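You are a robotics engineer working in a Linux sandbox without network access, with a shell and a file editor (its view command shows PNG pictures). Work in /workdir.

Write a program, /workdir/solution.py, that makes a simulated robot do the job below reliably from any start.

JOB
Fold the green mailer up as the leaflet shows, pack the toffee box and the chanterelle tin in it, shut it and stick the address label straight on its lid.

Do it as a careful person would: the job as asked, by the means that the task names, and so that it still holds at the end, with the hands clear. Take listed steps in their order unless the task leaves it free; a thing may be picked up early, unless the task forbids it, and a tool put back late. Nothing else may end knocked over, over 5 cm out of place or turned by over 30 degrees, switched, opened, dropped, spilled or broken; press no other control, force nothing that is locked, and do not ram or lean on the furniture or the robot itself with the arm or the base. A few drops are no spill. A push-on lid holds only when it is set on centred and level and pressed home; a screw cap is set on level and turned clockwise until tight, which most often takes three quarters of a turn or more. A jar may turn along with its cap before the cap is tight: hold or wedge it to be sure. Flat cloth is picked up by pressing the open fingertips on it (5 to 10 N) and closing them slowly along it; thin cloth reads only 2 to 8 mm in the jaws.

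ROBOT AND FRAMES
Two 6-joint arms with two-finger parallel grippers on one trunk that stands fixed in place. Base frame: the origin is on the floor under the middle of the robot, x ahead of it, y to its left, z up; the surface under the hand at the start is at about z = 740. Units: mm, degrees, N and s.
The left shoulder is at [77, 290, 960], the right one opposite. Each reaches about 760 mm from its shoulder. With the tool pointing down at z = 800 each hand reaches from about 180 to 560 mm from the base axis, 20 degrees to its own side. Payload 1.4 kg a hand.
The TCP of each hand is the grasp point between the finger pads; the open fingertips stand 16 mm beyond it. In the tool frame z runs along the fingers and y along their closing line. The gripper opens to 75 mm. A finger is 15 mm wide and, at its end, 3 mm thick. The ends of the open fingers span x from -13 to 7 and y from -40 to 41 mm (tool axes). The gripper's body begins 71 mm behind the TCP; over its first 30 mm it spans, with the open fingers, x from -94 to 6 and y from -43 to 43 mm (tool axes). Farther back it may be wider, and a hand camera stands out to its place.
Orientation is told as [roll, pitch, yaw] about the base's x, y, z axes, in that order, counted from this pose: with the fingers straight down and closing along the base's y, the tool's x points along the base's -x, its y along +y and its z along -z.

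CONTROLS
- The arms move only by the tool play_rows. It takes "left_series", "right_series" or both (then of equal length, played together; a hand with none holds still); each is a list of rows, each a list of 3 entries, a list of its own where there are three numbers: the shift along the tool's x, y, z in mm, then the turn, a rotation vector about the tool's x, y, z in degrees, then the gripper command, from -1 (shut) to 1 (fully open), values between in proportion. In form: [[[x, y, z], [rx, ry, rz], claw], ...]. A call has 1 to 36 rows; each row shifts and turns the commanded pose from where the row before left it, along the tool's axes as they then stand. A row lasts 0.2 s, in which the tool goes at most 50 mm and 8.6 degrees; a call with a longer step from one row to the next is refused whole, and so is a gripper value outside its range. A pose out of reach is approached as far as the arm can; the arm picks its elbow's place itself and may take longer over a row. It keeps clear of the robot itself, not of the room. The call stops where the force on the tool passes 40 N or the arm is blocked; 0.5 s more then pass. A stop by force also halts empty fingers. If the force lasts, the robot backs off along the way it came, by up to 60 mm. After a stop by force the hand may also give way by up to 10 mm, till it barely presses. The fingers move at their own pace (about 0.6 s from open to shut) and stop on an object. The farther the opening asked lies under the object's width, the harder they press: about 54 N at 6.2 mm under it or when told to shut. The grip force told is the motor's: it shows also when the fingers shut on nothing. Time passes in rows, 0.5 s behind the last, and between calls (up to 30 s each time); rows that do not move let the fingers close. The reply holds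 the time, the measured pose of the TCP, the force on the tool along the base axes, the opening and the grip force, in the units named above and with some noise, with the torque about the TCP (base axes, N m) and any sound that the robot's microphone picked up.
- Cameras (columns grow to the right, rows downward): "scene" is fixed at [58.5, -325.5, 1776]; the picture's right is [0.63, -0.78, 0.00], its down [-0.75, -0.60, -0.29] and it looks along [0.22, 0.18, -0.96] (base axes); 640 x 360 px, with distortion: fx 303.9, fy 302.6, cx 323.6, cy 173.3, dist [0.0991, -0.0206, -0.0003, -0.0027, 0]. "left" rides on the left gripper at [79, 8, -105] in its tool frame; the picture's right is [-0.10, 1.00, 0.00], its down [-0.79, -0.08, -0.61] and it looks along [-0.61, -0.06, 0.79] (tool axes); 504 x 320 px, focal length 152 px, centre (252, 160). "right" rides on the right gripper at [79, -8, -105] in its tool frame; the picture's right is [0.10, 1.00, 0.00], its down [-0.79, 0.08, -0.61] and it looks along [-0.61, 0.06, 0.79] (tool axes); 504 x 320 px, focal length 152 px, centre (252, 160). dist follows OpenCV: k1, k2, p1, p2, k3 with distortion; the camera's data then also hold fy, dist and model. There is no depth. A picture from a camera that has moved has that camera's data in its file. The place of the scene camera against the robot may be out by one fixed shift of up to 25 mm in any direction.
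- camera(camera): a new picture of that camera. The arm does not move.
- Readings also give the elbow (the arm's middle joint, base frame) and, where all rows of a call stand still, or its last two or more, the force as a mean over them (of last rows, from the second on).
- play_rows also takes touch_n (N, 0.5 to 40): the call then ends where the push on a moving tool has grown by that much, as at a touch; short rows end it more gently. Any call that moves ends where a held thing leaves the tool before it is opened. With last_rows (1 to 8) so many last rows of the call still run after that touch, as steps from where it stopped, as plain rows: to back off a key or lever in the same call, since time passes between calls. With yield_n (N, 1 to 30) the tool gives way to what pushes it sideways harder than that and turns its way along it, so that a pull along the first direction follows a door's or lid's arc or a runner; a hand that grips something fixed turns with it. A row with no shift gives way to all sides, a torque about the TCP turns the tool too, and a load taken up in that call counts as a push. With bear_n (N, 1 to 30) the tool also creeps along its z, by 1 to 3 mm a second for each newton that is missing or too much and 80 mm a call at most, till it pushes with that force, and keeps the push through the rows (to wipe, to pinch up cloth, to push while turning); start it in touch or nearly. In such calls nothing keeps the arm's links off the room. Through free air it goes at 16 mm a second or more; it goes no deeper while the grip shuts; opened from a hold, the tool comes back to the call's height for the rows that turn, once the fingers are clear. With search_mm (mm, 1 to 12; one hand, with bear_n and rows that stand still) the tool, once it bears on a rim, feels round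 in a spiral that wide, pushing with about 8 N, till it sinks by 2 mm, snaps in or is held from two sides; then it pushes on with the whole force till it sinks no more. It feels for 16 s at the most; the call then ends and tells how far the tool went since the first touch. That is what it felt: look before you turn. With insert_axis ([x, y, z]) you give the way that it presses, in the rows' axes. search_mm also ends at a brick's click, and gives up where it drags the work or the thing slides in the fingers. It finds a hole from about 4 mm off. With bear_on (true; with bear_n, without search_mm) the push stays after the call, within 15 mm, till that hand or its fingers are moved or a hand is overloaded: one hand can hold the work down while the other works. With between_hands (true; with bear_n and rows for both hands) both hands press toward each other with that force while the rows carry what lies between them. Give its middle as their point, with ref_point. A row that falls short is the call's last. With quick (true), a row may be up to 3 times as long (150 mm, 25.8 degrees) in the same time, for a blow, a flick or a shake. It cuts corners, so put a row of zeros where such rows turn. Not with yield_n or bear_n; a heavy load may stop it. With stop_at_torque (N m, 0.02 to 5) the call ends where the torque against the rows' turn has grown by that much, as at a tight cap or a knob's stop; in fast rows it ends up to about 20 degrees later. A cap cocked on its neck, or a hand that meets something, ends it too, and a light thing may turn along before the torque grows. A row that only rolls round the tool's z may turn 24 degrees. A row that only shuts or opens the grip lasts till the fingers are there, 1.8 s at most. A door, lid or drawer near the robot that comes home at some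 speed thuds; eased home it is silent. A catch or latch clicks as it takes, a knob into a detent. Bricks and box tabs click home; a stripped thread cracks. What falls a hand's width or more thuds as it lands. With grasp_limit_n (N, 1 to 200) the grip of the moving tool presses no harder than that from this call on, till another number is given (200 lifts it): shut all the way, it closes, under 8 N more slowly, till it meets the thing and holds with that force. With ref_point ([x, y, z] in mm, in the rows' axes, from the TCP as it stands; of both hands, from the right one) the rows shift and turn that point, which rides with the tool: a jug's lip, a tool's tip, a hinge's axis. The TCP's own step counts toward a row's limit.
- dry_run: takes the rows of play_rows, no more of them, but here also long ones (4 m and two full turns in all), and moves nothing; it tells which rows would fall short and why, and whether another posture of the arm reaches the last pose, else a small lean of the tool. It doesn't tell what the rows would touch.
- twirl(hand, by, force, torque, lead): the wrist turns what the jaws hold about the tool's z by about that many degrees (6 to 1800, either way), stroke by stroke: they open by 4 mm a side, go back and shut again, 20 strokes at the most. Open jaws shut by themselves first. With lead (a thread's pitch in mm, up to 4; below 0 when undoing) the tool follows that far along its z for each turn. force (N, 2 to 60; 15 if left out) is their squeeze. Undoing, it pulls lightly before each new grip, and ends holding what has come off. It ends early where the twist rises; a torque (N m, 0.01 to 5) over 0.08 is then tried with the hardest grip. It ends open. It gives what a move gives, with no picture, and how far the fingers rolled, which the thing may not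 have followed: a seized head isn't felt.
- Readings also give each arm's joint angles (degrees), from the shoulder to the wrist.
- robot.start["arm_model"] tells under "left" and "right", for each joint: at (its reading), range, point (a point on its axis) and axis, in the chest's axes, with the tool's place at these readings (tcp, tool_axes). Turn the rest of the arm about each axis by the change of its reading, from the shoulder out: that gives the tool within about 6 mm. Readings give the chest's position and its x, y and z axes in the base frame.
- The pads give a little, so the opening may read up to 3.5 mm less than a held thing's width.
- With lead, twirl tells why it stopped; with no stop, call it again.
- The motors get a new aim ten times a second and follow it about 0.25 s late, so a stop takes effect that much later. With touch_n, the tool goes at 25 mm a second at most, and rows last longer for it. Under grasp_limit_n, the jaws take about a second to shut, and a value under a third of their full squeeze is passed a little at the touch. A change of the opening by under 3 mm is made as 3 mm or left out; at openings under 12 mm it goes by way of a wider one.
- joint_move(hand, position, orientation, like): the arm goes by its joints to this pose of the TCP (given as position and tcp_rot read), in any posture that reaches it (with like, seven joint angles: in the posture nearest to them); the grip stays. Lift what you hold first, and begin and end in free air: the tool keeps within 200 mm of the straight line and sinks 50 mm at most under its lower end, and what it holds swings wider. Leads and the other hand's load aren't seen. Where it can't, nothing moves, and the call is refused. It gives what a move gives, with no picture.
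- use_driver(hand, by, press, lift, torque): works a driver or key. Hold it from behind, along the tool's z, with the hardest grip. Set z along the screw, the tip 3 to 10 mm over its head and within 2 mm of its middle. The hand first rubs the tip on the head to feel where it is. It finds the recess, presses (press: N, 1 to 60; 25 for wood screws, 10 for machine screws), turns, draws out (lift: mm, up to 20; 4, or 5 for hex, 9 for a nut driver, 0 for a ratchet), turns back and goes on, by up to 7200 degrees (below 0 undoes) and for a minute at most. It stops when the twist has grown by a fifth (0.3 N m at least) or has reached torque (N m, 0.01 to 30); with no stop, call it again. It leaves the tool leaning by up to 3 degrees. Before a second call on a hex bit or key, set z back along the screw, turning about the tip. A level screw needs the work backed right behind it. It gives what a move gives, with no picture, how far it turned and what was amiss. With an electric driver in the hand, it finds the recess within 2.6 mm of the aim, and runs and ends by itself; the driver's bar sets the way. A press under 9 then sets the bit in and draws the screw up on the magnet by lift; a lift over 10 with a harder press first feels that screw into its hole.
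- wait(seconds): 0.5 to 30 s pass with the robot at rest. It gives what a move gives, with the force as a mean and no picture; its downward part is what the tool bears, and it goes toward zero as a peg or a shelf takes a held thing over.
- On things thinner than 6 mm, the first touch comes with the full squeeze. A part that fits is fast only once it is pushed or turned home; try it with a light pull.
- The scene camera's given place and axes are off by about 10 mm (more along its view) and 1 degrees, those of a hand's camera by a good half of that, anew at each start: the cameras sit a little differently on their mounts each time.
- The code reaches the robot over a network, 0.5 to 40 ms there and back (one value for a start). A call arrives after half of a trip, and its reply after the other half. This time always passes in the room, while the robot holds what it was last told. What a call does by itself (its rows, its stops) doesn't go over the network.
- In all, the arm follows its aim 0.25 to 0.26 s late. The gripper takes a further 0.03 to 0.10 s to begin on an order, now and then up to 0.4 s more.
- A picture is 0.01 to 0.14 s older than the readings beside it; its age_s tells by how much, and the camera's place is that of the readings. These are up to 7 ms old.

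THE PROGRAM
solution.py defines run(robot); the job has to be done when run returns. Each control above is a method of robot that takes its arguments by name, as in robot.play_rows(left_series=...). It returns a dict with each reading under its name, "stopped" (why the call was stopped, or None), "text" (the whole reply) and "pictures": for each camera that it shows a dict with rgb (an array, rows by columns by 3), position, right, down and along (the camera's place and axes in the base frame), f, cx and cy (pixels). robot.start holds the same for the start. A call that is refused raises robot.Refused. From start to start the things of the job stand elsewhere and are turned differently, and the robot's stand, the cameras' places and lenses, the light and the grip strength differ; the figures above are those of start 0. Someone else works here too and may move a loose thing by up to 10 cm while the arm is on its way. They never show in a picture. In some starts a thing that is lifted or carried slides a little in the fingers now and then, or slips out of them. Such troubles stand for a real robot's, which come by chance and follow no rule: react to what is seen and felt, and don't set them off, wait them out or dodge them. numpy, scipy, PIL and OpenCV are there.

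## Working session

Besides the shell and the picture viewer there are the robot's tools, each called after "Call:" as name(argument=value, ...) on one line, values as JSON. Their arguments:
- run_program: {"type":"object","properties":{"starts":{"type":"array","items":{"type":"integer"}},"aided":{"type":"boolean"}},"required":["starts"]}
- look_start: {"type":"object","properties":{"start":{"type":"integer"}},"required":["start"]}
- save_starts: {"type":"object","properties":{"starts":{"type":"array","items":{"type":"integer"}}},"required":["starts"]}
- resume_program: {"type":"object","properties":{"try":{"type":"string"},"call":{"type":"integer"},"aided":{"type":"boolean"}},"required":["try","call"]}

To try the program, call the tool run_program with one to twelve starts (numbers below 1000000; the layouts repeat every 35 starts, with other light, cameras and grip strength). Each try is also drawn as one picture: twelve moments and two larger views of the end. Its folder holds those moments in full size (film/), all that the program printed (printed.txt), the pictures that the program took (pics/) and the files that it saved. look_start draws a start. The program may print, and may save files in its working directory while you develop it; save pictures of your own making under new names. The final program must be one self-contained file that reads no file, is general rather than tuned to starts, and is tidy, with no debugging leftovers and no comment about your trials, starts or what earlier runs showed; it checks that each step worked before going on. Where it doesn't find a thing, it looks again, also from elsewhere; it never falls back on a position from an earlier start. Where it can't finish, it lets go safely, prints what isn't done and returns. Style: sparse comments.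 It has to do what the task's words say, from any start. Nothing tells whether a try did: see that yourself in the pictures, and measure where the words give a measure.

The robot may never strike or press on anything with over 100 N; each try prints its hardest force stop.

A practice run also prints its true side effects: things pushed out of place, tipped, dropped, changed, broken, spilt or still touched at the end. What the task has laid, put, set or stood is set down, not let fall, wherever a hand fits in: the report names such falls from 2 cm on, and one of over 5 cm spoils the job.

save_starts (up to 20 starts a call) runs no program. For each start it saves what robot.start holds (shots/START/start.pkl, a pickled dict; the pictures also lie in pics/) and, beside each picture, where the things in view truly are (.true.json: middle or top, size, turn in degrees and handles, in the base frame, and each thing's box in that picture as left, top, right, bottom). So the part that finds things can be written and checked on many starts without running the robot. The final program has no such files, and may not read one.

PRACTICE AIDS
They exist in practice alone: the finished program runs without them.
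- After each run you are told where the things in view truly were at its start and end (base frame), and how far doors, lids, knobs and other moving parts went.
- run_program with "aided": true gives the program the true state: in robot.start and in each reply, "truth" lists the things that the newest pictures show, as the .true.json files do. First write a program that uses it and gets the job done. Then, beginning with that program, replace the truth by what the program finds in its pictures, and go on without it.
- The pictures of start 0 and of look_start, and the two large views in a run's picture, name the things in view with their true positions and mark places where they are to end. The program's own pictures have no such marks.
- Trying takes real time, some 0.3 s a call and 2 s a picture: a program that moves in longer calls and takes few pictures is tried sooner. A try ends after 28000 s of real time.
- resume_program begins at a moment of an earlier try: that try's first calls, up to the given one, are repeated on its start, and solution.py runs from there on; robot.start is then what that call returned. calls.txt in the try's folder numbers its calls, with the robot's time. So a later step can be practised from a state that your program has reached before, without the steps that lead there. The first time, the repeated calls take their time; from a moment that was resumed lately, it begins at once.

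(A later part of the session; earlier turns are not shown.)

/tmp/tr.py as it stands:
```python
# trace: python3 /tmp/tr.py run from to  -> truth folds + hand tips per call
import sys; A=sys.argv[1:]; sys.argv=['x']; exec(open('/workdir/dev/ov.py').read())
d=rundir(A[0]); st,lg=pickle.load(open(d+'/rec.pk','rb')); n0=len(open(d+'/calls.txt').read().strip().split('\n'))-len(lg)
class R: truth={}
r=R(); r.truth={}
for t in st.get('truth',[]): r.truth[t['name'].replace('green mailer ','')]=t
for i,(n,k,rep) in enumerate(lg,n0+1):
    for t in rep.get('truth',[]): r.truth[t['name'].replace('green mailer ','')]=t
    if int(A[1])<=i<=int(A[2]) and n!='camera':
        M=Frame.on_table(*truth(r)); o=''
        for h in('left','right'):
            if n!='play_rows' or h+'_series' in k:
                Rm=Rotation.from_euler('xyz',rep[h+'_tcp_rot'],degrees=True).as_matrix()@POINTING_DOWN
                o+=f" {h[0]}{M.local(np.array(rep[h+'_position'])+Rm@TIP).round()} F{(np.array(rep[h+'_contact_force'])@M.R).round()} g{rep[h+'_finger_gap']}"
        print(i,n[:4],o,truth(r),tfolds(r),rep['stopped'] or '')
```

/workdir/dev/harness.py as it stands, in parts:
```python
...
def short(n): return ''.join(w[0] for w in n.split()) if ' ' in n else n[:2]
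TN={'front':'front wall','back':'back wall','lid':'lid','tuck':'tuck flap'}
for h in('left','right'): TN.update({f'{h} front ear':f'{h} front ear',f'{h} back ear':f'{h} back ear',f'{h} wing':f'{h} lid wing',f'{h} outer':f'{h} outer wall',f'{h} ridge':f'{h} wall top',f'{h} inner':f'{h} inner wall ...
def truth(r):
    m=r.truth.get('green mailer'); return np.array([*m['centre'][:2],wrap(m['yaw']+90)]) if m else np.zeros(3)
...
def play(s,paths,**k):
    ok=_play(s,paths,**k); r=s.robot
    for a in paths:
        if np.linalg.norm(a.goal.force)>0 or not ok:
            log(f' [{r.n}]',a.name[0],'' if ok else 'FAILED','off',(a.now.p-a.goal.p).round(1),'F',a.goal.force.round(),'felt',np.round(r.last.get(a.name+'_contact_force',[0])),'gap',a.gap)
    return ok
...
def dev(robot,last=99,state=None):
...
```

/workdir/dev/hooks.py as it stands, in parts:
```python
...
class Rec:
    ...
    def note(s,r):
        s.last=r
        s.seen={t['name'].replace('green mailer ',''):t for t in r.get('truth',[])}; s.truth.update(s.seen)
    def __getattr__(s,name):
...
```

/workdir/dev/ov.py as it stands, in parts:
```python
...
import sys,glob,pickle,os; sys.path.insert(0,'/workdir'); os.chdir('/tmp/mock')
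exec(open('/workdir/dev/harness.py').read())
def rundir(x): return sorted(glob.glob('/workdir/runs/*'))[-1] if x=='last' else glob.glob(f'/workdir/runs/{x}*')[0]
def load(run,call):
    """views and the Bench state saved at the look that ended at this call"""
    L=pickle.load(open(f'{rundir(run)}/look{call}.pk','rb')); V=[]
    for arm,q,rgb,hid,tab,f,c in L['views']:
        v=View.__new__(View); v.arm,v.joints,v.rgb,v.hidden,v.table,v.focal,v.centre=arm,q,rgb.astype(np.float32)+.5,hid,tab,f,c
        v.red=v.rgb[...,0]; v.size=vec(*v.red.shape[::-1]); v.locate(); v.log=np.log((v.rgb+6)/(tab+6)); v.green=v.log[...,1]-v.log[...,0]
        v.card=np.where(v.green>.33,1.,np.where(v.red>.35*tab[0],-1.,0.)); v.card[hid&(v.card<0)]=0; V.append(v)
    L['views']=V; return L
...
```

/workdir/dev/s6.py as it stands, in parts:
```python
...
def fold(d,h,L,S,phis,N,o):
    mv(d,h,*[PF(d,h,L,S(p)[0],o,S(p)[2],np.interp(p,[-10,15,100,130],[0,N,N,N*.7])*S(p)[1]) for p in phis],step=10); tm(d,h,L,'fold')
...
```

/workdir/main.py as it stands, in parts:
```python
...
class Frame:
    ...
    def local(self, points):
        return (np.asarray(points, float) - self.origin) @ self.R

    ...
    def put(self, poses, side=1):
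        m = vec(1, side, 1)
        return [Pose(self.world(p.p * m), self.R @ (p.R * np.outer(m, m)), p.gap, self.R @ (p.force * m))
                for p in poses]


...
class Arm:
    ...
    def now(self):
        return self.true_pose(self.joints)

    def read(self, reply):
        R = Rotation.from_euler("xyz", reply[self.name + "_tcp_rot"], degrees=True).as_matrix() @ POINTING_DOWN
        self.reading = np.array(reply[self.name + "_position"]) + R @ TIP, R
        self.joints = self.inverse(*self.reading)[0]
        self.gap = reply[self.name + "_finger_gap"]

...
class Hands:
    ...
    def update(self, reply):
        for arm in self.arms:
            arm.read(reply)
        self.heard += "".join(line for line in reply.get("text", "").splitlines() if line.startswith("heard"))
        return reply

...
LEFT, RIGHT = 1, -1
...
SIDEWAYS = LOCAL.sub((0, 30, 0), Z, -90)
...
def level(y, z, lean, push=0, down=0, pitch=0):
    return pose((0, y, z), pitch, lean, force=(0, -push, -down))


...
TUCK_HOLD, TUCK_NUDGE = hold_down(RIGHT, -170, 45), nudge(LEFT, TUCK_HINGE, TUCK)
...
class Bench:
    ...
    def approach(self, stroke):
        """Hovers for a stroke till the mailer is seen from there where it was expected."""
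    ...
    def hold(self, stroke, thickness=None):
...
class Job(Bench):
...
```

View /workdir/runs/081_start29/film.png

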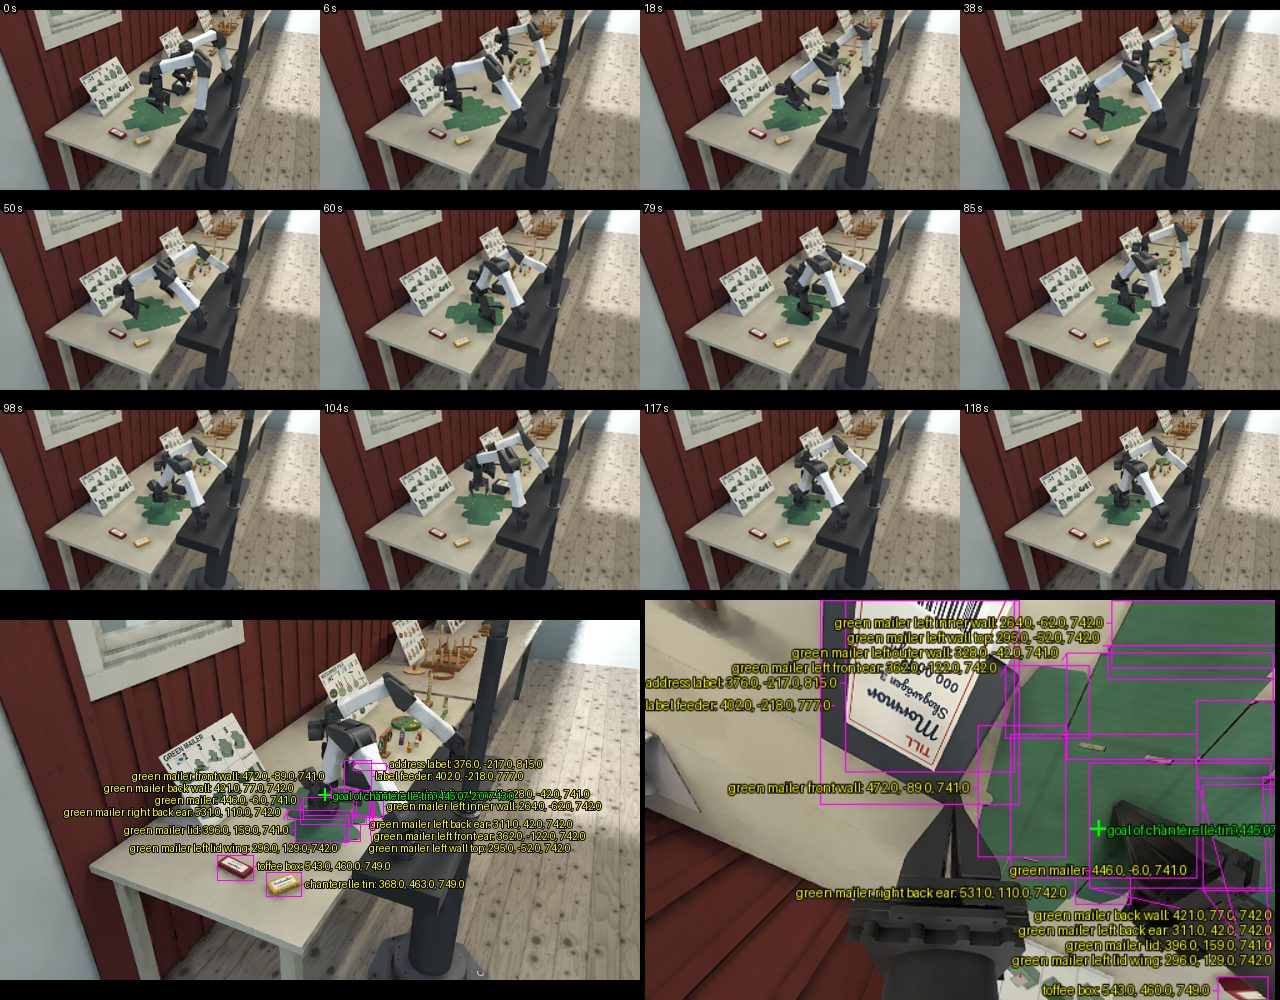

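```bash
cd /workdir; cat > /tmp/fold.py <<'E'
# python3 /tmp/fold.py run from to name... -> those folds per call (only when changed)
import sys,glob,pickle
A=sys.argv[1:]
d=sorted(glob.glob(f'/workdir/runs/{A[0]}*'))[0]
st,lg=pickle.load(open(d+'/rec.pk','rb')); n0=len(open(d+'/calls.txt').read().strip().split('\n'))-len(lg)
T={'fr':'front wall','ba':'back wall','li':'lid','tu':'tuck flap'}
for h in('left','right'): T.update({h[0]+'fe':f'{h} front ear',h[0]+'be':f'{h} back ear',h[0]+'w':f'{h} lid wing',h[0]+'o':f'{h} outer wall',h[0]+'r':f'{h} wall top',h[0]+'i_':f'{h} inner wall'})
tr={}; last=None; out=[]
for i,(n,k,rep) in enumerate(lg,n0+1):
    for t in rep.get('truth',[]): tr[t['name'].replace('green mailer ','')]=t
    if int(A[1])<=i<=int(A[2]):
        v='/'.join(f"{tr[T[a]]['now']:.0f}" for a in A[3:])
        if v!=last: out.append(f'{i}:{v}')
        last=v
print(d[14:],A[3:],' '.join(out))
E
for s in 4 21 33; do python3 /tmp/fold.py 081_start$s 80 152 fr ba li lbe; done; grep -h "F \[ *-*0\. *-*0\. *-4\.\]" runs/081_*/log.txt | awk '{print}' | cut -c1-80 | head -60
```

```text
081_start4 ['fr', 'ba', 'li', 'lbe'] 80:84/-0/0/0 89:84/95/6/0 90:84/144/-57/-18 91:84/149/-63/-36 92:84/83/-34/-17 93:84/82/-34/-17 101:90/81/-34/-17 102:92/80/-34/-17 105:92/73/-34/-17 115:85/73/-34/-17 120:90/73/-34/-17 121:88/72/-34/-17 124:88/75/-34/140 126:88/75/-34/82 138:88/92/-34/90 140:88/83/-34/82 145:88/82/-34/82 146:88/81/-34/90 147:88/82/-34/90 151:88/82/-34/82 152:88/81/-34/75
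081_start21 ['fr', 'ba', 'li', 'lbe'] 80:11/0/0/0 82:139/0/0/0 83:140/0/0/0 84:82/0/0/0 93:82/-0/0/0 106:82/95/5/0 107:82/145/-62/-20 108:82/154/-72/-55 109:82/85/-39/-29 118:90/83/-39/-29 119:92/83/-39/-29 122:92/78/-39/-29 126:92/78/-39/-28 132:83/78/-39/-28 137:90/78/-39/-28 138:89/77/-39/-28 139:89/77/-39/-26 141:89/77/-39/133 143:89/77/-39/77
081_start33 ['fr', 'ba', 'li', 'lbe'] 80:85/-0/0/1 82:85/0/0/1 85:85/97/3/1 86:85/146/-60/-23 87:85/159/-77/-73 88:85/89/-42/-41 97:90/88/-42/-41 98:89/86/-43/-41 101:89/81/-43/-41 111:86/81/-43/-41 116:90/81/-42/-41 118:90/81/-42/-40 120:90/78/-42/136 122:90/78/-42/79 134:90/92/-42/91 136:90/90/-42/79 139:90/89/-42/79 140:90/88/-42/79 141:89/88/-42/79 142:89/88/-42/90 143:89/84/-42/89 144:89/84/-42/90 150:89/88/-42/90
 [38] l  off [-3.4  3.9 -3.1] F [ 0.  0. -4.] felt [-8.  4.  3.] gap 0.0
 [38] r  off [ 4.3  1.4 -0.1] F [ 0.  0. -4.] felt [ 2.  1. 14.] gap 0.0
 [40] l  off [ 23.6 -11.9  -4.1] F [ 0.  0. -4.] felt [ 8. -3. 13.] gap 0.0
 [40] r  off [-6.1 -9.   0.2] F [ 0.  0. -4.] felt [-6. -4.  4.] gap 0.0
 [41] l  off [ 37.5 -22.5  -5. ] F [ 0.  0. -4.] felt [10. -4. 18.] gap 0.0
 [41] r  off [-6.7 -8.2  0.6] F [ 0.  0. -4.] felt [-5. -4.  3.] gap 0.0
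 [49] l  off [ 1.   0.5 -3. ] F [ 0.  0. -4.] felt [ 4. -0. -2.] gap 0.0
 [49] r  off [ 0.6  1.7 -1.8] F [ 0.  0. -4.] felt [ 1. -0.  0.] gap 0.0
 [50] l  off [-3.7 -0.4 -1.2] F [ 0.  0. -4.] felt [-1. -1.  2.] gap 0.0
 [50] r  off [  0.1 -14.8  -2.4] F [ 0.  0. -4.] felt [-5. -6.  4.] gap 0.0
 [51] l  off [-6.   7.2 -0.7] F [ 0.  0. -4.] felt [-4.  2.  0.] gap 0.0
 [51] r  off [  4.1 -17.4  -2. ] F [ 0.  0. -4.] felt [-3. -6.  2.] gap 0.0
 [38] l  off [ 2.8 -0.5 -1. ] F [ 0.  0. -4.] felt [-4. -1.  1.] gap 0.0
 [38] r  off [-4.6 -3.7 -1.2] F [ 0.  0. -4.] felt [1. 1. 9.] gap 0.0
 [39] l  off [-0.2  3.1 -0.5] F [ 0.  0. -4.] felt [-5.  3.  1.] gap 0.0
 [39] r  off [  8.4 -11.2   0.5] F [ 0.  0. -4.] felt [ 3. -2.  4.] gap 0.0
 [40] l  off [-6.9  6.3  1.3] F [ 0.  0. -4.] felt [-4.  2.  1.] gap 0.0
 [40] r  off [ 13.8 -14.8   0. ] F [ 0.  0. -4.] felt [ 7. -3.  5.] gap 0.0
 [68] l  off [-1.4  1.1 -3. ] F [ 0.  0. -4.] felt [0. 0. 2.] gap 0.0
 [68] r  off [-4.8 -0.7  0.7] F [ 0.  0. -4.] felt [ 3. -0.  9.] gap 0.0
 [70] l  off [-7.6  9.4 -2.3] F [ 0.  0. -4.] felt [-3.  3.  1.] gap 0.0
 [70] r  off [47.5 -4.3 -2.6] F [ 0.  0. -4.] felt [11. -5. 18.] gap 0.0
 [71] l  off [-8.4 10.1 -3.2] F [ 0.  0. -4.] felt [-7.  5.  2.] gap 0.0
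 [71] r  off [52.5 -3.4 -3. ] F [ 0.  0. -4.] felt [12. -6. 23.] gap 0.0
 [79] l  off [ 1.2  0.8 -1.9] F [ 0.  0. -4.] felt [-1.  1. 10.] gap 0.0
 [79] r  off [ 0.8 -0.4 -0.6] F [ 0.  0. -4.] felt [-1. -1.  5.] gap 0.0
 [80] l FAILED off [ 17.4 -12.1  -3.1] F [ 0.  0. -4.] felt [ 4. -2. -0.] gap 0.
 [80] r FAILED off [ 91.8 -47.6  -0.8] F [ 0.  0. -4.] felt [ 2. -0. 14.] gap 0.
 [93] l  off [ 0.6  0.6 -0.3] F [ 0.  0. -4.] felt [-0. -1.  3.] gap 0.0
 [93] r  off [-9.7  3.3 -1.5] F [ 0.  0. -4.] felt [-1. -2. 15.] gap 0.0
 [94] l FAILED off [33.4  6.5 -3.1] F [ 0.  0. -4.] felt [-3.  0. -1.] gap 0.0
 [94] r FAILED off [ 73.9 -35.7   0.4] F [ 0.  0. -4.] felt [ 5.  1. 16.] gap 9.
 [44] l  off [ 2.9 -0.6 -0.9] F [ 0.  0. -4.] felt [-1. -1.  2.] gap 0.0
 [44] r  off [ 0.6  0.1 -1.2] F [ 0.  0. -4.] felt [1. 0. 0.] gap 0.0
 [45] l  off [-3.6  3.7 -1.1] F [ 0.  0. -4.] felt [-4.  3.  1.] gap 0.0
 [45] r  off [ 35.  -14.5  -4.5] F [ 0.  0. -4.] felt [14. -9. 24.] gap 0.0
 [46] l  off [-2.4  3.1 -1.2] F [ 0.  0. -4.] felt [-4.  2.  1.] gap 0.0
 [46] r  off [ 49.1 -28.2  -6. ] F [ 0.  0. -4.] felt [ 20. -10.  27.] gap 0.0
 [54] l  off [ 3.8 -0.7  0.1] F [ 0.  0. -4.] felt [ 2.  0. 11.] gap 0.0
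 [54] r  off [ 2.1  0.4 -1.7] F [ 0.  0. -4.] felt [-2. -1. -0.] gap 0.0
 [55] l  off [-0.1  2.1 -1.6] F [ 0.  0. -4.] felt [-4.  2.  0.] gap 0.0
 [55] r  off [ -4.7 -12.3   2.8] F [ 0.  0. -4.] felt [-0. -3.  6.] gap 0.0
 [56] l  off [ 0.4  2.7 -1.4] F [ 0.  0. -4.] felt [-0.  1.  2.] gap 0.0
 [56] r  off [ -4.7 -11.4   3. ] F [ 0.  0. -4.] felt [-4. -4.  5.] gap 0.0
 [64] l  off [-0.8  0.3 -1.4] F [ 0.  0. -4.] felt [0. 1. 0.] gap 0.0
 [64] r  off [2.  0.2 0.3] F [ 0.  0. -4.] felt [-1. -1.  7.] gap 0.0
 [65] l  off [ 0.4  3.1 -2.5] F [ 0.  0. -4.] felt [-6.  1.  1.] gap 0.0
 [65] r  off [ -5.2 -10.2   1.2] F [ 0.  0. -4.] felt [-2. -4.  4.] gap 0.0
 [66] l  off [ 4.6  5.3 -2.5] F [ 0.  0. -4.] felt [-1.  1.  2.] gap 0.0
 [66] r  off [ -7.8 -15.3   3. ] F [ 0.  0. -4.] felt [-4. -6.  6.] gap 0.0
 [68] l  off [0.3 1.5 1.9] F [ 0.  0. -4.] felt [-9.  2.  2.] gap 0.0
 [68] r  off [2.5 1.1 0.8] F [ 0.  0. -4.] felt [-1. -1. 10.] gap 0.0
 [69] l  off [6.7 2.  0.4] F [ 0.  0. -4.] felt [-1.  2.  1.] gap 0.0
 [69] r  off [-11.9  -2.9   0.3] F [ 0.  0. -4.] felt [-6. -3.  3.] gap 0.0
 [70] l  off [11.3  3.3 -0.2] F [ 0.  0. -4.] felt [6. 2. 4.] gap 0.0
 [70] r  off [-11.1  -3.    0.1] F [ 0.  0. -4.] felt [-8. -2.  2.] gap 0.0
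 [38] l  off [ 0.3 -0.7 -1.5] F [ 0.  0. -4.] felt [-4. -1.  1.] gap 0.0
 [38] r  off [ 1.   0.4 -1.5] F [ 0.  0. -4.] felt [-3. -3.  3.] gap 0.0
 [39] l  off [-2.8 13.7  1.2] F [ 0.  0. -4.] felt [-4.  4.  6.] gap 0.0
 [39] r  off [ -5.3 -11.1  -1.1] F [ 0.  0. -4.] felt [-0. -3.  4.] gap 0.0
```

```bash
cd /workdir; cat > solution.py <<'E'
exec(open('/workdir/dev/harness.py').read())
def run(robot):
    def exp(s):
        r=s.hands.robot; arm=s.arms[LEFT]
        def rep(t): print(t,r.n,s.mailer.local(arm.now.p).round(1),'F',(np.array(r.last['left_contact_force'])@s.mailer.R).round(),'lean',np.degrees(np.arcsin(s.mailer.R[:,0]@arm.now.R[:,2])).round(1),'tu',r.truth['tuck flap']['now'])
        s.hold(TUCK_HOLD); k=TUCK_NUDGE; s.approach(k)
        s.play(k,k.hover,k.enter[:1]); 
        for z in (4,0,-3,-6,-9,-12,-6,-3):
            s.play(k,SIDEWAYS.put([level(293,z,-12)])); rep(f'z{z}')
        for p in k.enter[2:]+k.work[:6]:
            s.play(k,[p]); rep('n')
        s.play(k,k.hover)
    Job.raise_back=exp
    dev(robot,3,(81,2,14))
E
python3 - <<'E'
import pickle,cv2,numpy as np
st,lg=pickle.load(open('/workdir/runs/081_start33/rec.pk','rb'))
ims=[]
for i in (185,):
    n,k,r=lg[i-1]; print(n,k); ims.append(r['pictures']['left']['rgb'][:,:,::-1])
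cv2.imwrite('/tmp/a.png',cv2.resize(np.hstack(ims),None,fx=1.5,fy=1.5))
E
```

```text
camera {'camera': 'left'}
```

View /tmp/a.png

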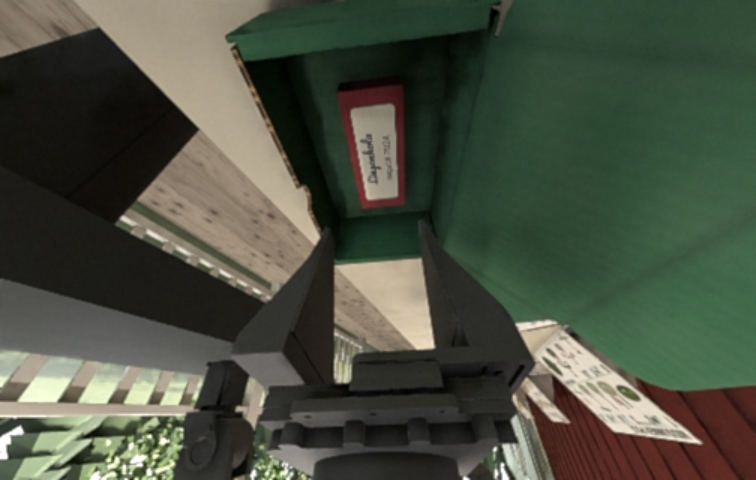

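Call:
resume_program(try="081_start14", call=61, aided=true)

```text
start 14: the program ran to its end; ended at 136 s after 26 calls; force stops 0; side effects: parcel lid is still touched; picture: runs/082_start14/film.png
truly, at the start (base frame, mm): green mailer middle [463.0, 39.0, 741.0], turned -13.0 degrees; toffee box middle [394.0, 369.0, 749.0], turned 76.0 degrees; green mailer inside top [464.0, 43.0, 743.0], turned -13.0 degrees; chanterelle tin middle [461.0, 522.0, 749.0], turned 149.0 degrees; address label middle [345.0, -230.0, 815.0], turned -74.0 degrees; green mailer left front ear middle [332.0, -19.0, 741.0], turned to -0.0 degrees (shut 90.0, open 0.0); green mailer left wall top middle [309.0, 74.0, 741.0], turned to -0.0 degrees (shut 90.0, open 0.0); green mailer left inner wall middle [277.0, 81.0, 741.0], turned to -0.0 degrees (shut 90.0, open 0.0); green mailer left lid wing middle [400.0, 231.0, 741.0], turned to 0.0 degrees (shut 90.0, open 0.0); green mailer left outer wall middle [342.0, 66.0, 741.0], turned to -0.0 degrees (shut 90.0, open 0.0); green mailer left back ear middle [370.0, 148.0, 741.0], turned to 0.0 degrees (shut 90.0, open 0.0); green mailer front wall middle [444.0, -45.0, 741.0], turned to 0.0 degrees (shut 90.0, open 0.0); label feeder middle [370.0, -222.0, 777.0], turned -74.0 degrees; green mailer lid middle [501.0, 207.0, 741.0], turned to -0.0 degrees (shut 90.0, open 0.0); green mailer tuck flap middle [519.0, 287.0, 741.0], turned to -0.0 degrees (shut 90.0, open 0.0); green mailer back wall middle [483.0, 124.0, 741.0], turned to -0.0 degrees (shut 90.0, open 0.0)
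truly, at the end (base frame, mm): green mailer middle [413.0, 15.0, 742.0], turned 16.0 degrees; toffee box middle [328.0, 469.0, 749.0], turned 77.0 degrees; chanterelle tin middle [461.0, 522.0, 749.0], turned 149.0 degrees; address label middle [345.0, -230.0, 815.0], turned -74.0 degrees; green mailer lid middle [365.0, 180.0, 741.0], turned to 0.0 degrees (shut 90.0, open 0.0); green mailer left lid wing middle [264.0, 152.0, 742.0], turned to 0.5 degrees (shut 90.0, open 0.0); green mailer back wall middle [388.0, 98.0, 741.0], turned to -0.0 degrees (shut 90.0, open 0.0); green mailer tuck flap middle [342.0, 259.0, 741.0], turned to 0.1 degrees (shut 90.0, open 0.0); green mailer left back ear middle [279.0, 65.0, 742.0], turned to 0.1 degrees (shut 90.0, open 0.0); green mailer right lid wing middle [465.0, 210.0, 742.0], turned to 0.1 degrees (shut 90.0, open 0.0); green mailer right back ear middle [499.0, 129.0, 742.0], turned to 0.0 degrees (shut 90.0, open 0.0); green mailer left outer wall middle [294.0, -20.0, 742.0], turned to 0.0 degrees (shut 90.0, open 0.0); green mailer left wall top middle [261.0, -30.0, 742.0], turned to -0.0 degrees (shut 90.0, open 0.0); green mailer front wall middle [430.0, -43.0, 771.0], turned to 82.5 degrees (shut 90.0, open 0.0); green mailer left inner wall middle [229.0, -39.0, 741.0], turned to -0.0 degrees (shut 90.0, open 0.0); green mailer right outer wall middle [532.0, 49.0, 742.0], turned to 0.0 degrees (shut 90.0, open 0.0)
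truly, parts that move: green mailer left front ear turns from 90 (shut) to 0 (open) degrees: -0 at the start, -11.1 to -0 on the way, -0.7 at the end; green mailer left wall top turns from 90 (shut) to 0 (open) degrees: -0 at the start, -0 to -0 on the way, -0 at the end; green mailer left inner wall turns from 90 (shut) to 0 (open) degrees: -0 at the start, -0 to -0 on the way, -0 at the end; green mailer left lid wing turns from 90 (shut) to 0 (open) degrees: 0 at the start, 0 to 0.5 on the way, 0.5 at the end; green mailer left outer wall turns from 90 (shut) to 0 (open) degrees: -0 at the start, -0 to -0 on the way, 0 at the end; green mailer left back ear turns from 90 (shut) to 0 (open) degrees: 0 at the start, 0 to 0.1 on the way, 0.1 at the end; green mailer front wall turns from 90 (shut) to 0 (open) degrees: 0 at the start, 0 to 140.2 on the way, 82.5 at the end; green mailer lid turns from 90 (shut) to 0 (open) degrees: -0 at the start, -0 to 0.4 on the way, 0 at the end
z4 70 [292.9  29.2   5.8] F [-1.  1.  2.] lean 11.8 tu 0.1
z0 71 [293.1  29.4   1. ] F [1. 0. 2.] lean 11.8 tu 0.1
z-3 72 [293.2  30.6  -2.1] F [-0. -1.  2.] lean 11.8 tu 0.1
z-6 73 [293.3  30.6  -3.8] F [0. 2. 4.] lean 11.9 tu 0.1
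z-9 74 [293.4  30.3  -4.3] F [ 0.  1. 11.] lean 11.9 tu 0.1
z-12 75 [293.9  31.1  -4.9] F [-1. -2. 22.] lean 12.0 tu 0.1
z-6 76 [293.9  30.5  -3.8] F [-2. -4.  4.] lean 11.9 tu 0.1
z-3 77 [293.7  30.4  -2.8] F [ 0.  1. -1.] lean 11.9 tu 0.1
n 78 [284.2  24.5  -1.6] F [ 1.  1. -1.] lean 10.9 tu 0.1
n 79 [276.2  25.7  -1. ] F [3. 3. 2.] lean 10.4 tu 0.0
n 80 [257.3  23.4  -1.1] F [4. 2. 2.] lean 5.4 tu 0.0
n 81 [251.3  20.5   2.6] F [ 0.  0. -0.] lean 4.0 tu 0.1
n 82 [249.4  20.3   5.5] F [ 0.  1. -1.] lean 3.7 tu 0.1
n 83 [247.3  21.1   8.6] F [-0. -0. -1.] lean 4.7 tu 0.1
n 84 [245.8  20.3  10.7] F [2. 2. 0.] lean 8.5 tu 0.1
n 85 [245.2  20.2  12.4] F [2. 3. 1.] lean 12.6 tu 0.1
n 86 [244.6  21.2  13.7] F [1. 2. 2.] lean 16.4 tu 0.1
3 ok 87
```

```bash
cd /workdir; python3 /tmp/tr.py 081_start4 89 92; python3 /tmp/tr.py 081_start21 106 109; python3 /tmp/tr.py 081_start33 85 88; python3 /tmp/tr.py 081_start33 139 148 | cut -c1-230; python3 /tmp/tr.py 081_start4 145 152| cut -c1-230; cat /tmp/dry.py /tmp/sub.py
```

```text
89 play  l[46. 38. 58.] F[ 3.  2. -2.] g0.0 [394. -74.  89.] fr84 ba95 li6 tu14 lfe-7 rfe-7 
90 play  l[22. 43. 23.] F[22. -3. 32.] g0.0 [394. -76.  89.] fr84 ba144 li-57 tu7 lfe-7 lbe-18 rfe-7 rbe-18 
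91 wait  l[20. 42. 24.] F[14. -3. 24.] g0.0 r[-7. 35.  2.] F[-5. -1. 20.] g0.0 [394. -78.  90.] fr84 ba149 li-63 tu10 lfe-7 lbe-36 rfe-7 rbe-36 
92 play  l[260.  32. 131.] F[-0.  3. -1.] g0.0 [394. -78.  90.] fr84 ba83 li-34 tu10 lfe-7 lbe-17 rfe-7 rbe-36 
106 play  l[49. 39. 66.] F[ 5. -4.  4.] g0.0 [382.  52.  95.] fr82 ba95 li5 tu11 
107 play  l[17. 38. 28.] F[17. -3. 28.] g0.0 [382.  52.  95.] fr82 ba145 li-62 tu6 lbe-20 rbe-20 
108 wait  l[16. 37. 25.] F[ 6. -2. 17.] g0.0 r[-2. 40.  5.] F[-1.  0. 17.] g0.0 [382.  51.  95.] fr82 ba154 li-72 tu6 lbe-55 rbe-55 
109 play  l[266.  33. 131.] F[ 0.  0. -1.] g0.0 [382.  51.  95.] fr82 ba85 li-39 tu9 lbe-29 rbe-55 
85 play  l[47. 30. 50.] F[ 2. -4. -1.] g0.0 [378. -79.  88.] fr85 ba97 li3 tu14 lfe-9 rfe-9 
86 play  l[19. 35. 18.] F[22. -1. 31.] g0.0 [378. -79.  88.] fr85 ba146 li-60 tu6 lfe-9 lbe-23 rfe-9 rbe-23 
87 wait  l[15. 33. 15.] F[11. -1. 19.] g0.0 r[-12.  37.   3.] F[-5. -0. 24.] g0.0 [378. -79.  88.] fr85 ba159 li-77 tu10 lfe-9 lbe-73 rfe-9 rbe-73 
88 play  l[257.  32. 130.] F[-1.  1. -2.] g0.0 [378. -79.  88.] fr85 ba89 li-42 tu10 lfe-9 lbe-41 rfe-9 rbe-73 
139 play  r[-57. -50.  36.] F[-3.  0.  3.] g2.0 [434. -81.  -1.] fr90 ba89 li-42 tu10 lfe78 lbe79 rfe80 rbe83 ro4 
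140 play  l[ -7. 209.   5.] F[-3.  2.  1.] g0.0 [436. -83.  -1.] fr90 ba88 li-42 tu10 lfe78 lbe79 rfe80 rbe83 ro4 
141 play  r[-59. -48.  29.] F[ 0. -4. 12.] g2.0 [436. -83.  -1.] fr89 ba88 li-42 tu10 lfe78 lbe79 lo7 lr4 li4 rfe80 rbe83 
142 play  l[-7. 80. 80.] F[-3.  3.  2.] g73.9 [436. -83.  -1.] fr89 ba88 li-42 tu10 lfe90 lbe90 lo90 lr61 li13 rfe80 rbe83 
143 play  l[-9. 80. 63.] F[-1.  2.  3.] g73.9 [436. -83.  -1.] fr89 ba84 li-42 tu10 lfe89 lbe89 lo88 lr88 li12 rfe80 rbe83 
144 play  l[-8. 85. 22.] F[-5.  3. 19.] g8.6 [437. -82.  -1.] fr89 ba84 li-42 tu10 lfe90 lbe90 lo90 lr78 li102 rfe80 rbe83 
145 wait  l[-7. 85. 22.] F[-5.  2. 18.] g8.6 r[-59. -48.  29.] F[-1. -1.  8.] g2.0 [437. -82.  -1.] fr89 ba84 li-42 tu10 lfe90 lbe90 lo90 lr78 li102 rfe80 rbe83 
146 play  r[-59. -48.  29.] F[-1. -1.  8.] g2.0 [437. -82.  -1.] fr89 ba84 li-42 tu10 lfe90 lbe90 lo90 lr78 li102 rfe80 rbe83 
147 play  l[-19.  87.  88.] F[-0.  1. -2.] g39.6 [437. -82.  -1.] fr89 ba84 li-42 tu10 lfe90 lbe90 lo90 lr78 li101 rfe80 rbe83 
148 play  l[-20.  86. 100.] F[-2.  0. -2.] g0.0 [437. -82.  -1.] fr89 ba84 li-42 tu10 lfe90 lbe90 lo90 lr80 li99 rfe80 rbe83 
145 play  r[-62. -44.  35.] F[-0. -4. 12.] g2.2 [418. -40. -11.] fr88 ba82 li-34 tu10 lfe80 lbe82 lo6 lr3 li3 rfe77 rbe82 
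146 play  l[-2. 79. 90.] F[-3.  3.  2.] g74.2 [418. -41. -11.] fr88 ba81 li-34 tu10 lfe90 lbe90 lo90 lr54 li13 rfe77 rbe82 
147 play  l[-4. 76. 69.] F[-3.  1.  3.] g74.2 [418. -41. -11.] fr88 ba82 li-34 tu10 lfe90 lbe90 lo90 lr63 li39 rfe77 rbe82 
148 play  l[-3. 79. 25.] F[-2.  1. 15.] g8.4 [418. -40. -11.] fr88 ba82 li-34 tu10 lfe90 lbe90 lo90 lr66 li113 rfe77 rbe82 
149 wait  l[-3. 79. 25.] F[-2.  1. 14.] g8.4 r[-62. -43.  35.] F[-0. -2. 11.] g2.2 [418. -40. -11.] fr88 ba82 li-34 tu10 lfe90 lbe90 lo90 lr66 li113 rfe77 rbe82 
150 play  r[-62. -43.  35.] F[-1. -2. 11.] g2.2 [418. -40. -11.] fr88 ba82 li-34 tu10 lfe90 lbe90 lo90 lr66 li113 rfe77 rbe82 
151 play  l[-12.  80.  94.] F[ 4. -2. -1.] g40.3 [418. -40. -11.] fr88 ba82 li-34 tu10 lfe85 lbe82 lo51 lr37 li63 rfe77 rbe82 
152 play  l[-12.  80. 105.] F[ 1. -1. -2.] g0.0 [418. -40. -11.] fr88 ba81 li-34 tu10 lfe83 lbe75 lo41 lr37 li63 rfe77 rbe82 
# dry run of Job with truth instead of vision
import sys,os,json; os.makedirs('/tmp/mock',exist_ok=True); os.chdir('/tmp/mock'); sys.path.insert(0,'/workdir/dev')
exec(open('/workdir/dev/harness.py').read()); from mock2 import Mock
def dry(st,last=99,first=1):
    r=Rec(Mock(st)); J=Job(r); T={}
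    for f in glob.glob(f'/workdir/shots/{st}/pics/*.true.json'):
        for t in json.load(open(f))['things']: T[t['name']]=t
    l=T['address label']; m=T['green mailer']; J.mailer=Frame.on_table(*m['centre'][:2],m['yaw']+90); J.label=Frame.on_table(*l['centre'][:2],l['yaw']+90,75)
    J.goods={n:Frame.on_table(*T[n]['centre'][:2],T[n]['yaw']) for n in GOODS}
    near=np.clip(min(min(g.origin[0] for g in J.goods.values())-70,l['centre'][0]-70,m['centre'][0]-90),170,315)
    J.site=Site(J.arms,J.label,np.array([[-1,0,near],[0,1,-l['centre'][1]-820]]),J.mailer); f=f'/tmp/mock/plan{st}.pk'
    if os.path.exists(f): J.places=pickle.load(open(f,'rb'))
    else:
        J.places={}; p=None
        for n,s in STAGES.items(): J.places[n]=p=J.site.choose(s,p)
        pickle.dump(J.places,open(f,'wb'))
    J.hands.travel({a:BASE.put(SURVEY[-1:],a.side) for a in J.hands.arms})
    Bench.look=lambda s,scans:True; Job.see_good=lambda s,n:True; Job.see_label=lambda s:True; Job.in_box=lambda s,n:True; Job.see_lid=lambda s:0; View.whiteness=lambda s,l:.4; main.expect=lambda c,t:c or t.startswith(('the jaws','the wall','the label','the tuck')) or 'slipped' in t or print('EXPECT',t); main.ONE_PLY=main.TWO_PLY=None
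    _fly=Bench.fly
    def fly(s,side,goal):
        a=s.arms[side]; pts=s.obstacles(side); tr=[]; r.r.hook=lambda m:tr.append(Pose(m.pose[a.name][0]+m.pose[a.name][1]@TIP,m.pose[a.name][1],m.gap[a.name],None)); n=r.n
        _fly(s,side,goal); r.r.hook=None; c=[clearance(p,pts) for p in tr]
        if min(c)<8: print(f'   fly {a.name} n={n} rows {len(tr)} c {c[0]:.0f} {min(c):.0f} {c[-1]:.0f} ->',s.mailer.local(goal.p).round())
    J.fly=fly.__get__(J); _sl=J.slide
    def slide(n,spot): print('   slide',n[:3],J.goods[n].origin[:2],spot[:2]); _sl(n,spot)
    _in=J.hands.go_both; LEGS=[]
    J.hands.go_both=lambda p,step:(len(p[J.hands.left])>4 and LEGS.append(len(p[J.hands.left])),_in(p,step))[1]
    J.slide=slide; _sh=J.shove; J.shove=lambda p:(print('   shove',J.mailer.place,p),_sh(p)); out=f'{st} near {near:.0f}:'
    for i,(what,step) in list(enumerate(J.steps()))[first:last+1]:
        t0=time.time()
        try: step()
        except Setback as e: print('  SETBACK',st,what,e); break
        out+=f' {i}@{r.n}/{time.time()-t0:.0f}s'
    print(out,[tuple(int(x) for x in p) for p in J.places.values()][-3:],J.peeling(),'legs',LEGS,'rows',sum(max(len(k.get('left_series',[])),len(k.get('right_series',[]))) for _,k,_ in r.log),flush=True)
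for st in sys.argv[1:]: dry(int(st))
def sub(f,a,b):
    f='/workdir/src/'+[n for n in __import__('os').listdir('/workdir/src') if n.startswith(f)][0]
    s=open(f).read(); assert s.count(a)==1,(f,a,s.count(a)); open(f,'w').write(s.replace(a,b))
```

```bash
cd /workdir; for s in 4 21 33; do echo s$s; sed -n '/== 3/,/## 6/p' runs/081_start$s/log.txt | grep -a "look" | grep -a "ba[0-9]" | sed 's/look True//; s/\[[ 0-9.-]*\] d \[[ 0-9.-]*\]//' | cut -c1-190 | head -14; done
```

```text
s4
 [96]   err [-12.   6.   1.] [(228, 0.86), (239, 0.9)] fr80/84 ba84/82 li-36/-34 tu12/10 lfe-4/-7 rfe-0/-7 lbe-13/-17 rbe-17/-17
 [100]   err [-10.   5.   1.] [(190, 0.83)] fr87/84 ba83/82 li-34/-34 tu11/10 lfe-8/-7 rfe-3/-7 lbe-11/-17 rbe-16/-17
 [104]   err [-11.   7.   2.] [(132, 0.8)] fr90/92 ba82/80 li-34/-34 tu10/10 lfe-8/-7 rfe-3/-7 lbe-10/-17 rbe-19/-17
 [108]   err [-12.   5.   1.] [(207, 0.95), (210, 0.95)] fr92/92 ba73/73 li-32/-34 tu7/10 lfe-8/-7 rfe-6/-7 lbe-15/-17 rbe85/82
 [110]   err [-12.   6.   0.] [(181, 0.95)] fr90/92 ba75/73 li-33/-34 tu6/10 lfe-10/-7 rfe-8/-7 lbe-13/-17 rbe85/82
 [114]   err [-13.   5.   1.] [(226, 0.9), (227, 0.9)] fr92/92 ba73/73 li-32/-34 tu7/10 lfe-8/-7 rfe85/77 lbe-15/-17 rbe85/82
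 [119]   err [-12.   6.   1.] [(256, 0.81)] fr87/85 ba73/73 li-33/-34 tu5/10 lfe-6/-7 rfe85/77 lbe-14/-17 rbe85/82
 [123]   err [-14.   7.   1.] [(73, 0.91)] fr90/88 ba70/72 li-32/-34 tu5/10 lfe-6/-7 rfe85/77 lbe-17/-17 rbe85/82
 [127]   err [-12.   8.   1.] [(161, 0.81), (164, 0.81)] fr86/88 ba75/75 li-32/-34 tu5/10 lfe-6/-7 rfe83/77 lbe85/82 rbe81/82
 [129]   err [-11.   6.   2.] [(147, 0.83)] fr86/88 ba77/75 li-33/-34 tu4/10 lfe-8/-7 rfe83/77 lbe85/82 rbe80/82
 [133]   err [-12.   7.   2.] [(163, 0.84), (163, 0.83)] fr86/88 ba75/75 li-31/-34 tu4/10 lfe85/80 rfe84/77 lbe86/82 rbe77/82
 [137]   err [-10.   6.   1.] [(90, 0.88)] fr90/88 ba74/75 li-32/-34 tu3/10 lfe85/80 rfe84/77 lbe86/82 rbe77/82
 [142]   err [-12.   8.   1.] [(194, 0.86)] fr87/88 ba83/83 li-33/-34 tu5/10 lfe85/80 rfe83/77 lbe86/82 rbe76/82
 [160]   err [-10.   7.   1.] [(222, 0.72), (221, 0.72)] fr86/85 ba80/81 li-33/-34 tu5/10 lfe85/80 rfe82/77 lbe85/75 rbe78/82 lo90/41
s21
 [113]   err [-21.  -3.  -1.] [(203, 0.86), (200, 0.87)] fr87/82 ba83/85 li-38/-39 tu12/9 lfe-4/-1 rfe0/-1 lbe-29/-29 rbe-32/-29
 [117]   err [-23.  -3.  -0.] [(190, 0.9)] fr86/82 ba84/85 li-39/-39 tu10/9 lfe-2/-1 rfe-2/-1 lbe-27/-29 rbe-30/-29
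 [121]   err [-20.  -2.   0.] [(139, 0.84)] fr90/92 ba86/83 li-41/-39 tu9/9 lfe-2/-1 rfe-2/-1 lbe-27/-29 rbe-29/-29
 [125]   err [-23.  -0.  -0.] [(252, 0.95), (247, 0.95)] fr92/92 ba78/78 li-38/-39 tu7/9 lfe-2/-1 rfe-2/-1 lbe-27/-29 rbe85/78
 [127]   err [-24.  -2.  -1.] [(187, 0.89)] fr91/92 ba79/78 li-38/-39 tu6/9 lfe-2/-1 rfe-2/-1 lbe-26/-28 rbe85/78
 [131]   err [-23.  -1.  -1.] [(220, 0.9), (220, 0.9)] fr91/92 ba78/78 li-37/-39 tu6/9 lfe-1/-1 rfe85/78 lbe-26/-28 rbe85/78
 [136]   err [-22.  -1.  -0.] [(274, 0.85)] fr85/83 ba78/78 li-38/-39 tu6/9 lfe-1/-1 rfe85/78 lbe-28/-28 rbe85/78
 [140]   err [-21.   6.   0.] [(79, 0.72), (25, 0.16)] fr90/89 ba77/77 li-40/-39 tu7/9 lfe-1/-1 rfe85/78 lbe-25/-26 rbe85/78
 [144]   err [-24.   3.  -0.] [(165, 0.89), (164, 0.89)] fr90/89 ba75/77 li-38/-39 tu9/9 lfe-1/-1 rfe84/78 lbe85/77 rbe83/78
 [146]   err [-26.   2.  -0.] [(125, 0.81)] fr91/89 ba75/77 li-38/-39 tu9/9 lfe-1/-1 rfe84/78 lbe85/77 rbe83/78
 [150]   err [-24.   2.   0.] [(136, 0.84), (134, 0.84)] fr86/89 ba77/77 li-41/-39 tu9/9 lfe85/79 rfe85/78 lbe85/77 rbe81/78
 [152]   err [-22.  -1.   0.] [(96, 0.82)] fr90/89 ba76/77 li-38/-39 tu9/9 lfe85/79 rfe85/78 lbe83/77 rbe82/78
 [157]   err [-24.   1.   0.] [(184, 0.91)] fr90/89 ba85/86 li-38/-39 tu9/9 lfe85/78 rfe85/78 lbe83/77 rbe81/78
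 [175] look False  err [-15.   0.  -2.] [(138, 0.59), (136, 0.59)] fr90/83 ba89/82 li-38/-39 tu9/9 lfe85/79 rfe85/78 lbe85/77 rbe81/78 lo90/40
s33
 [92]   err [-3. -2. -0.] [(223, 0.88), (225, 0.89)] fr83/85 ba87/89 li-41/-42 tu11/10 lfe-8/-9 rfe-1/-9 lbe-40/-41 rbe-43/-41
 [96]   err [-5.  0. -0.] [(208, 0.86)] fr87/85 ba88/89 li-42/-42 tu11/10 lfe-11/-9 rfe-4/-9 lbe-41/-41 rbe-41/-41
 [100]   err [-0.  3.  0.] [(120, 0.93)] fr90/89 ba88/86 li-43/-43 tu8/10 lfe-11/-9 rfe-4/-9 lbe-40/-41 rbe-41/-41
 [104]   err [-2.  1.  0.] [(225, 0.93), (227, 0.93)] fr89/89 ba81/81 li-41/-43 tu7/10 lfe-10/-9 rfe-8/-9 lbe-40/-41 rbe85/83
 [106]   err [-2.  2. -0.] [(180, 0.93)] fr88/89 ba83/81 li-43/-43 tu6/10 lfe-13/-9 rfe-10/-9 lbe-40/-41 rbe85/83
 [110]   err [-3.  1.  1.] [(216, 0.93), (219, 0.93)] fr89/89 ba81/81 li-41/-43 tu6/10 lfe-11/-9 rfe85/80 lbe-40/-41 rbe85/83
 [115]   err [-3. -0.  1.] [(314, 0.74), (313, 0.74)] fr88/86 ba80/81 li-41/-43 tu8/10 lfe-8/-9 rfe85/80 lbe-41/-41 rbe85/83
 [119]   err [-3.  5.  1.] [(71, 0.78), (8, 0.09)] fr90/90 ba82/81 li-44/-42 tu8/10 lfe-8/-9 rfe85/80 lbe-41/-40 rbe85/83
 [123]   err [-4.  2.  1.] [(174, 0.9), (173, 0.9)] fr90/90 ba79/78 li-42/-42 tu9/10 lfe-8/-9 rfe86/80 lbe85/79 rbe84/83
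 [125]   err [-3.  2.  2.] [(143, 0.87)] fr87/90 ba79/78 li-42/-42 tu9/10 lfe-10/-9 rfe86/80 lbe85/79 rbe84/83
 [129]   err [-3.  1.  1.] [(160, 0.87), (160, 0.87)] fr88/90 ba79/78 li-42/-42 tu9/10 lfe85/78 rfe84/80 lbe85/79 rbe84/83
 [133]   err [-2. -2.  1.] [(105, 0.9)] fr90/90 ba77/78 li-41/-42 tu9/10 lfe85/78 rfe84/80 lbe83/79 rbe88/83
 [138]   err [-4.  0.  1.] [(186, 0.91)] fr91/90 ba89/90 li-42/-42 tu9/10 lfe85/78 rfe85/80 lbe83/79 rbe87/83
```

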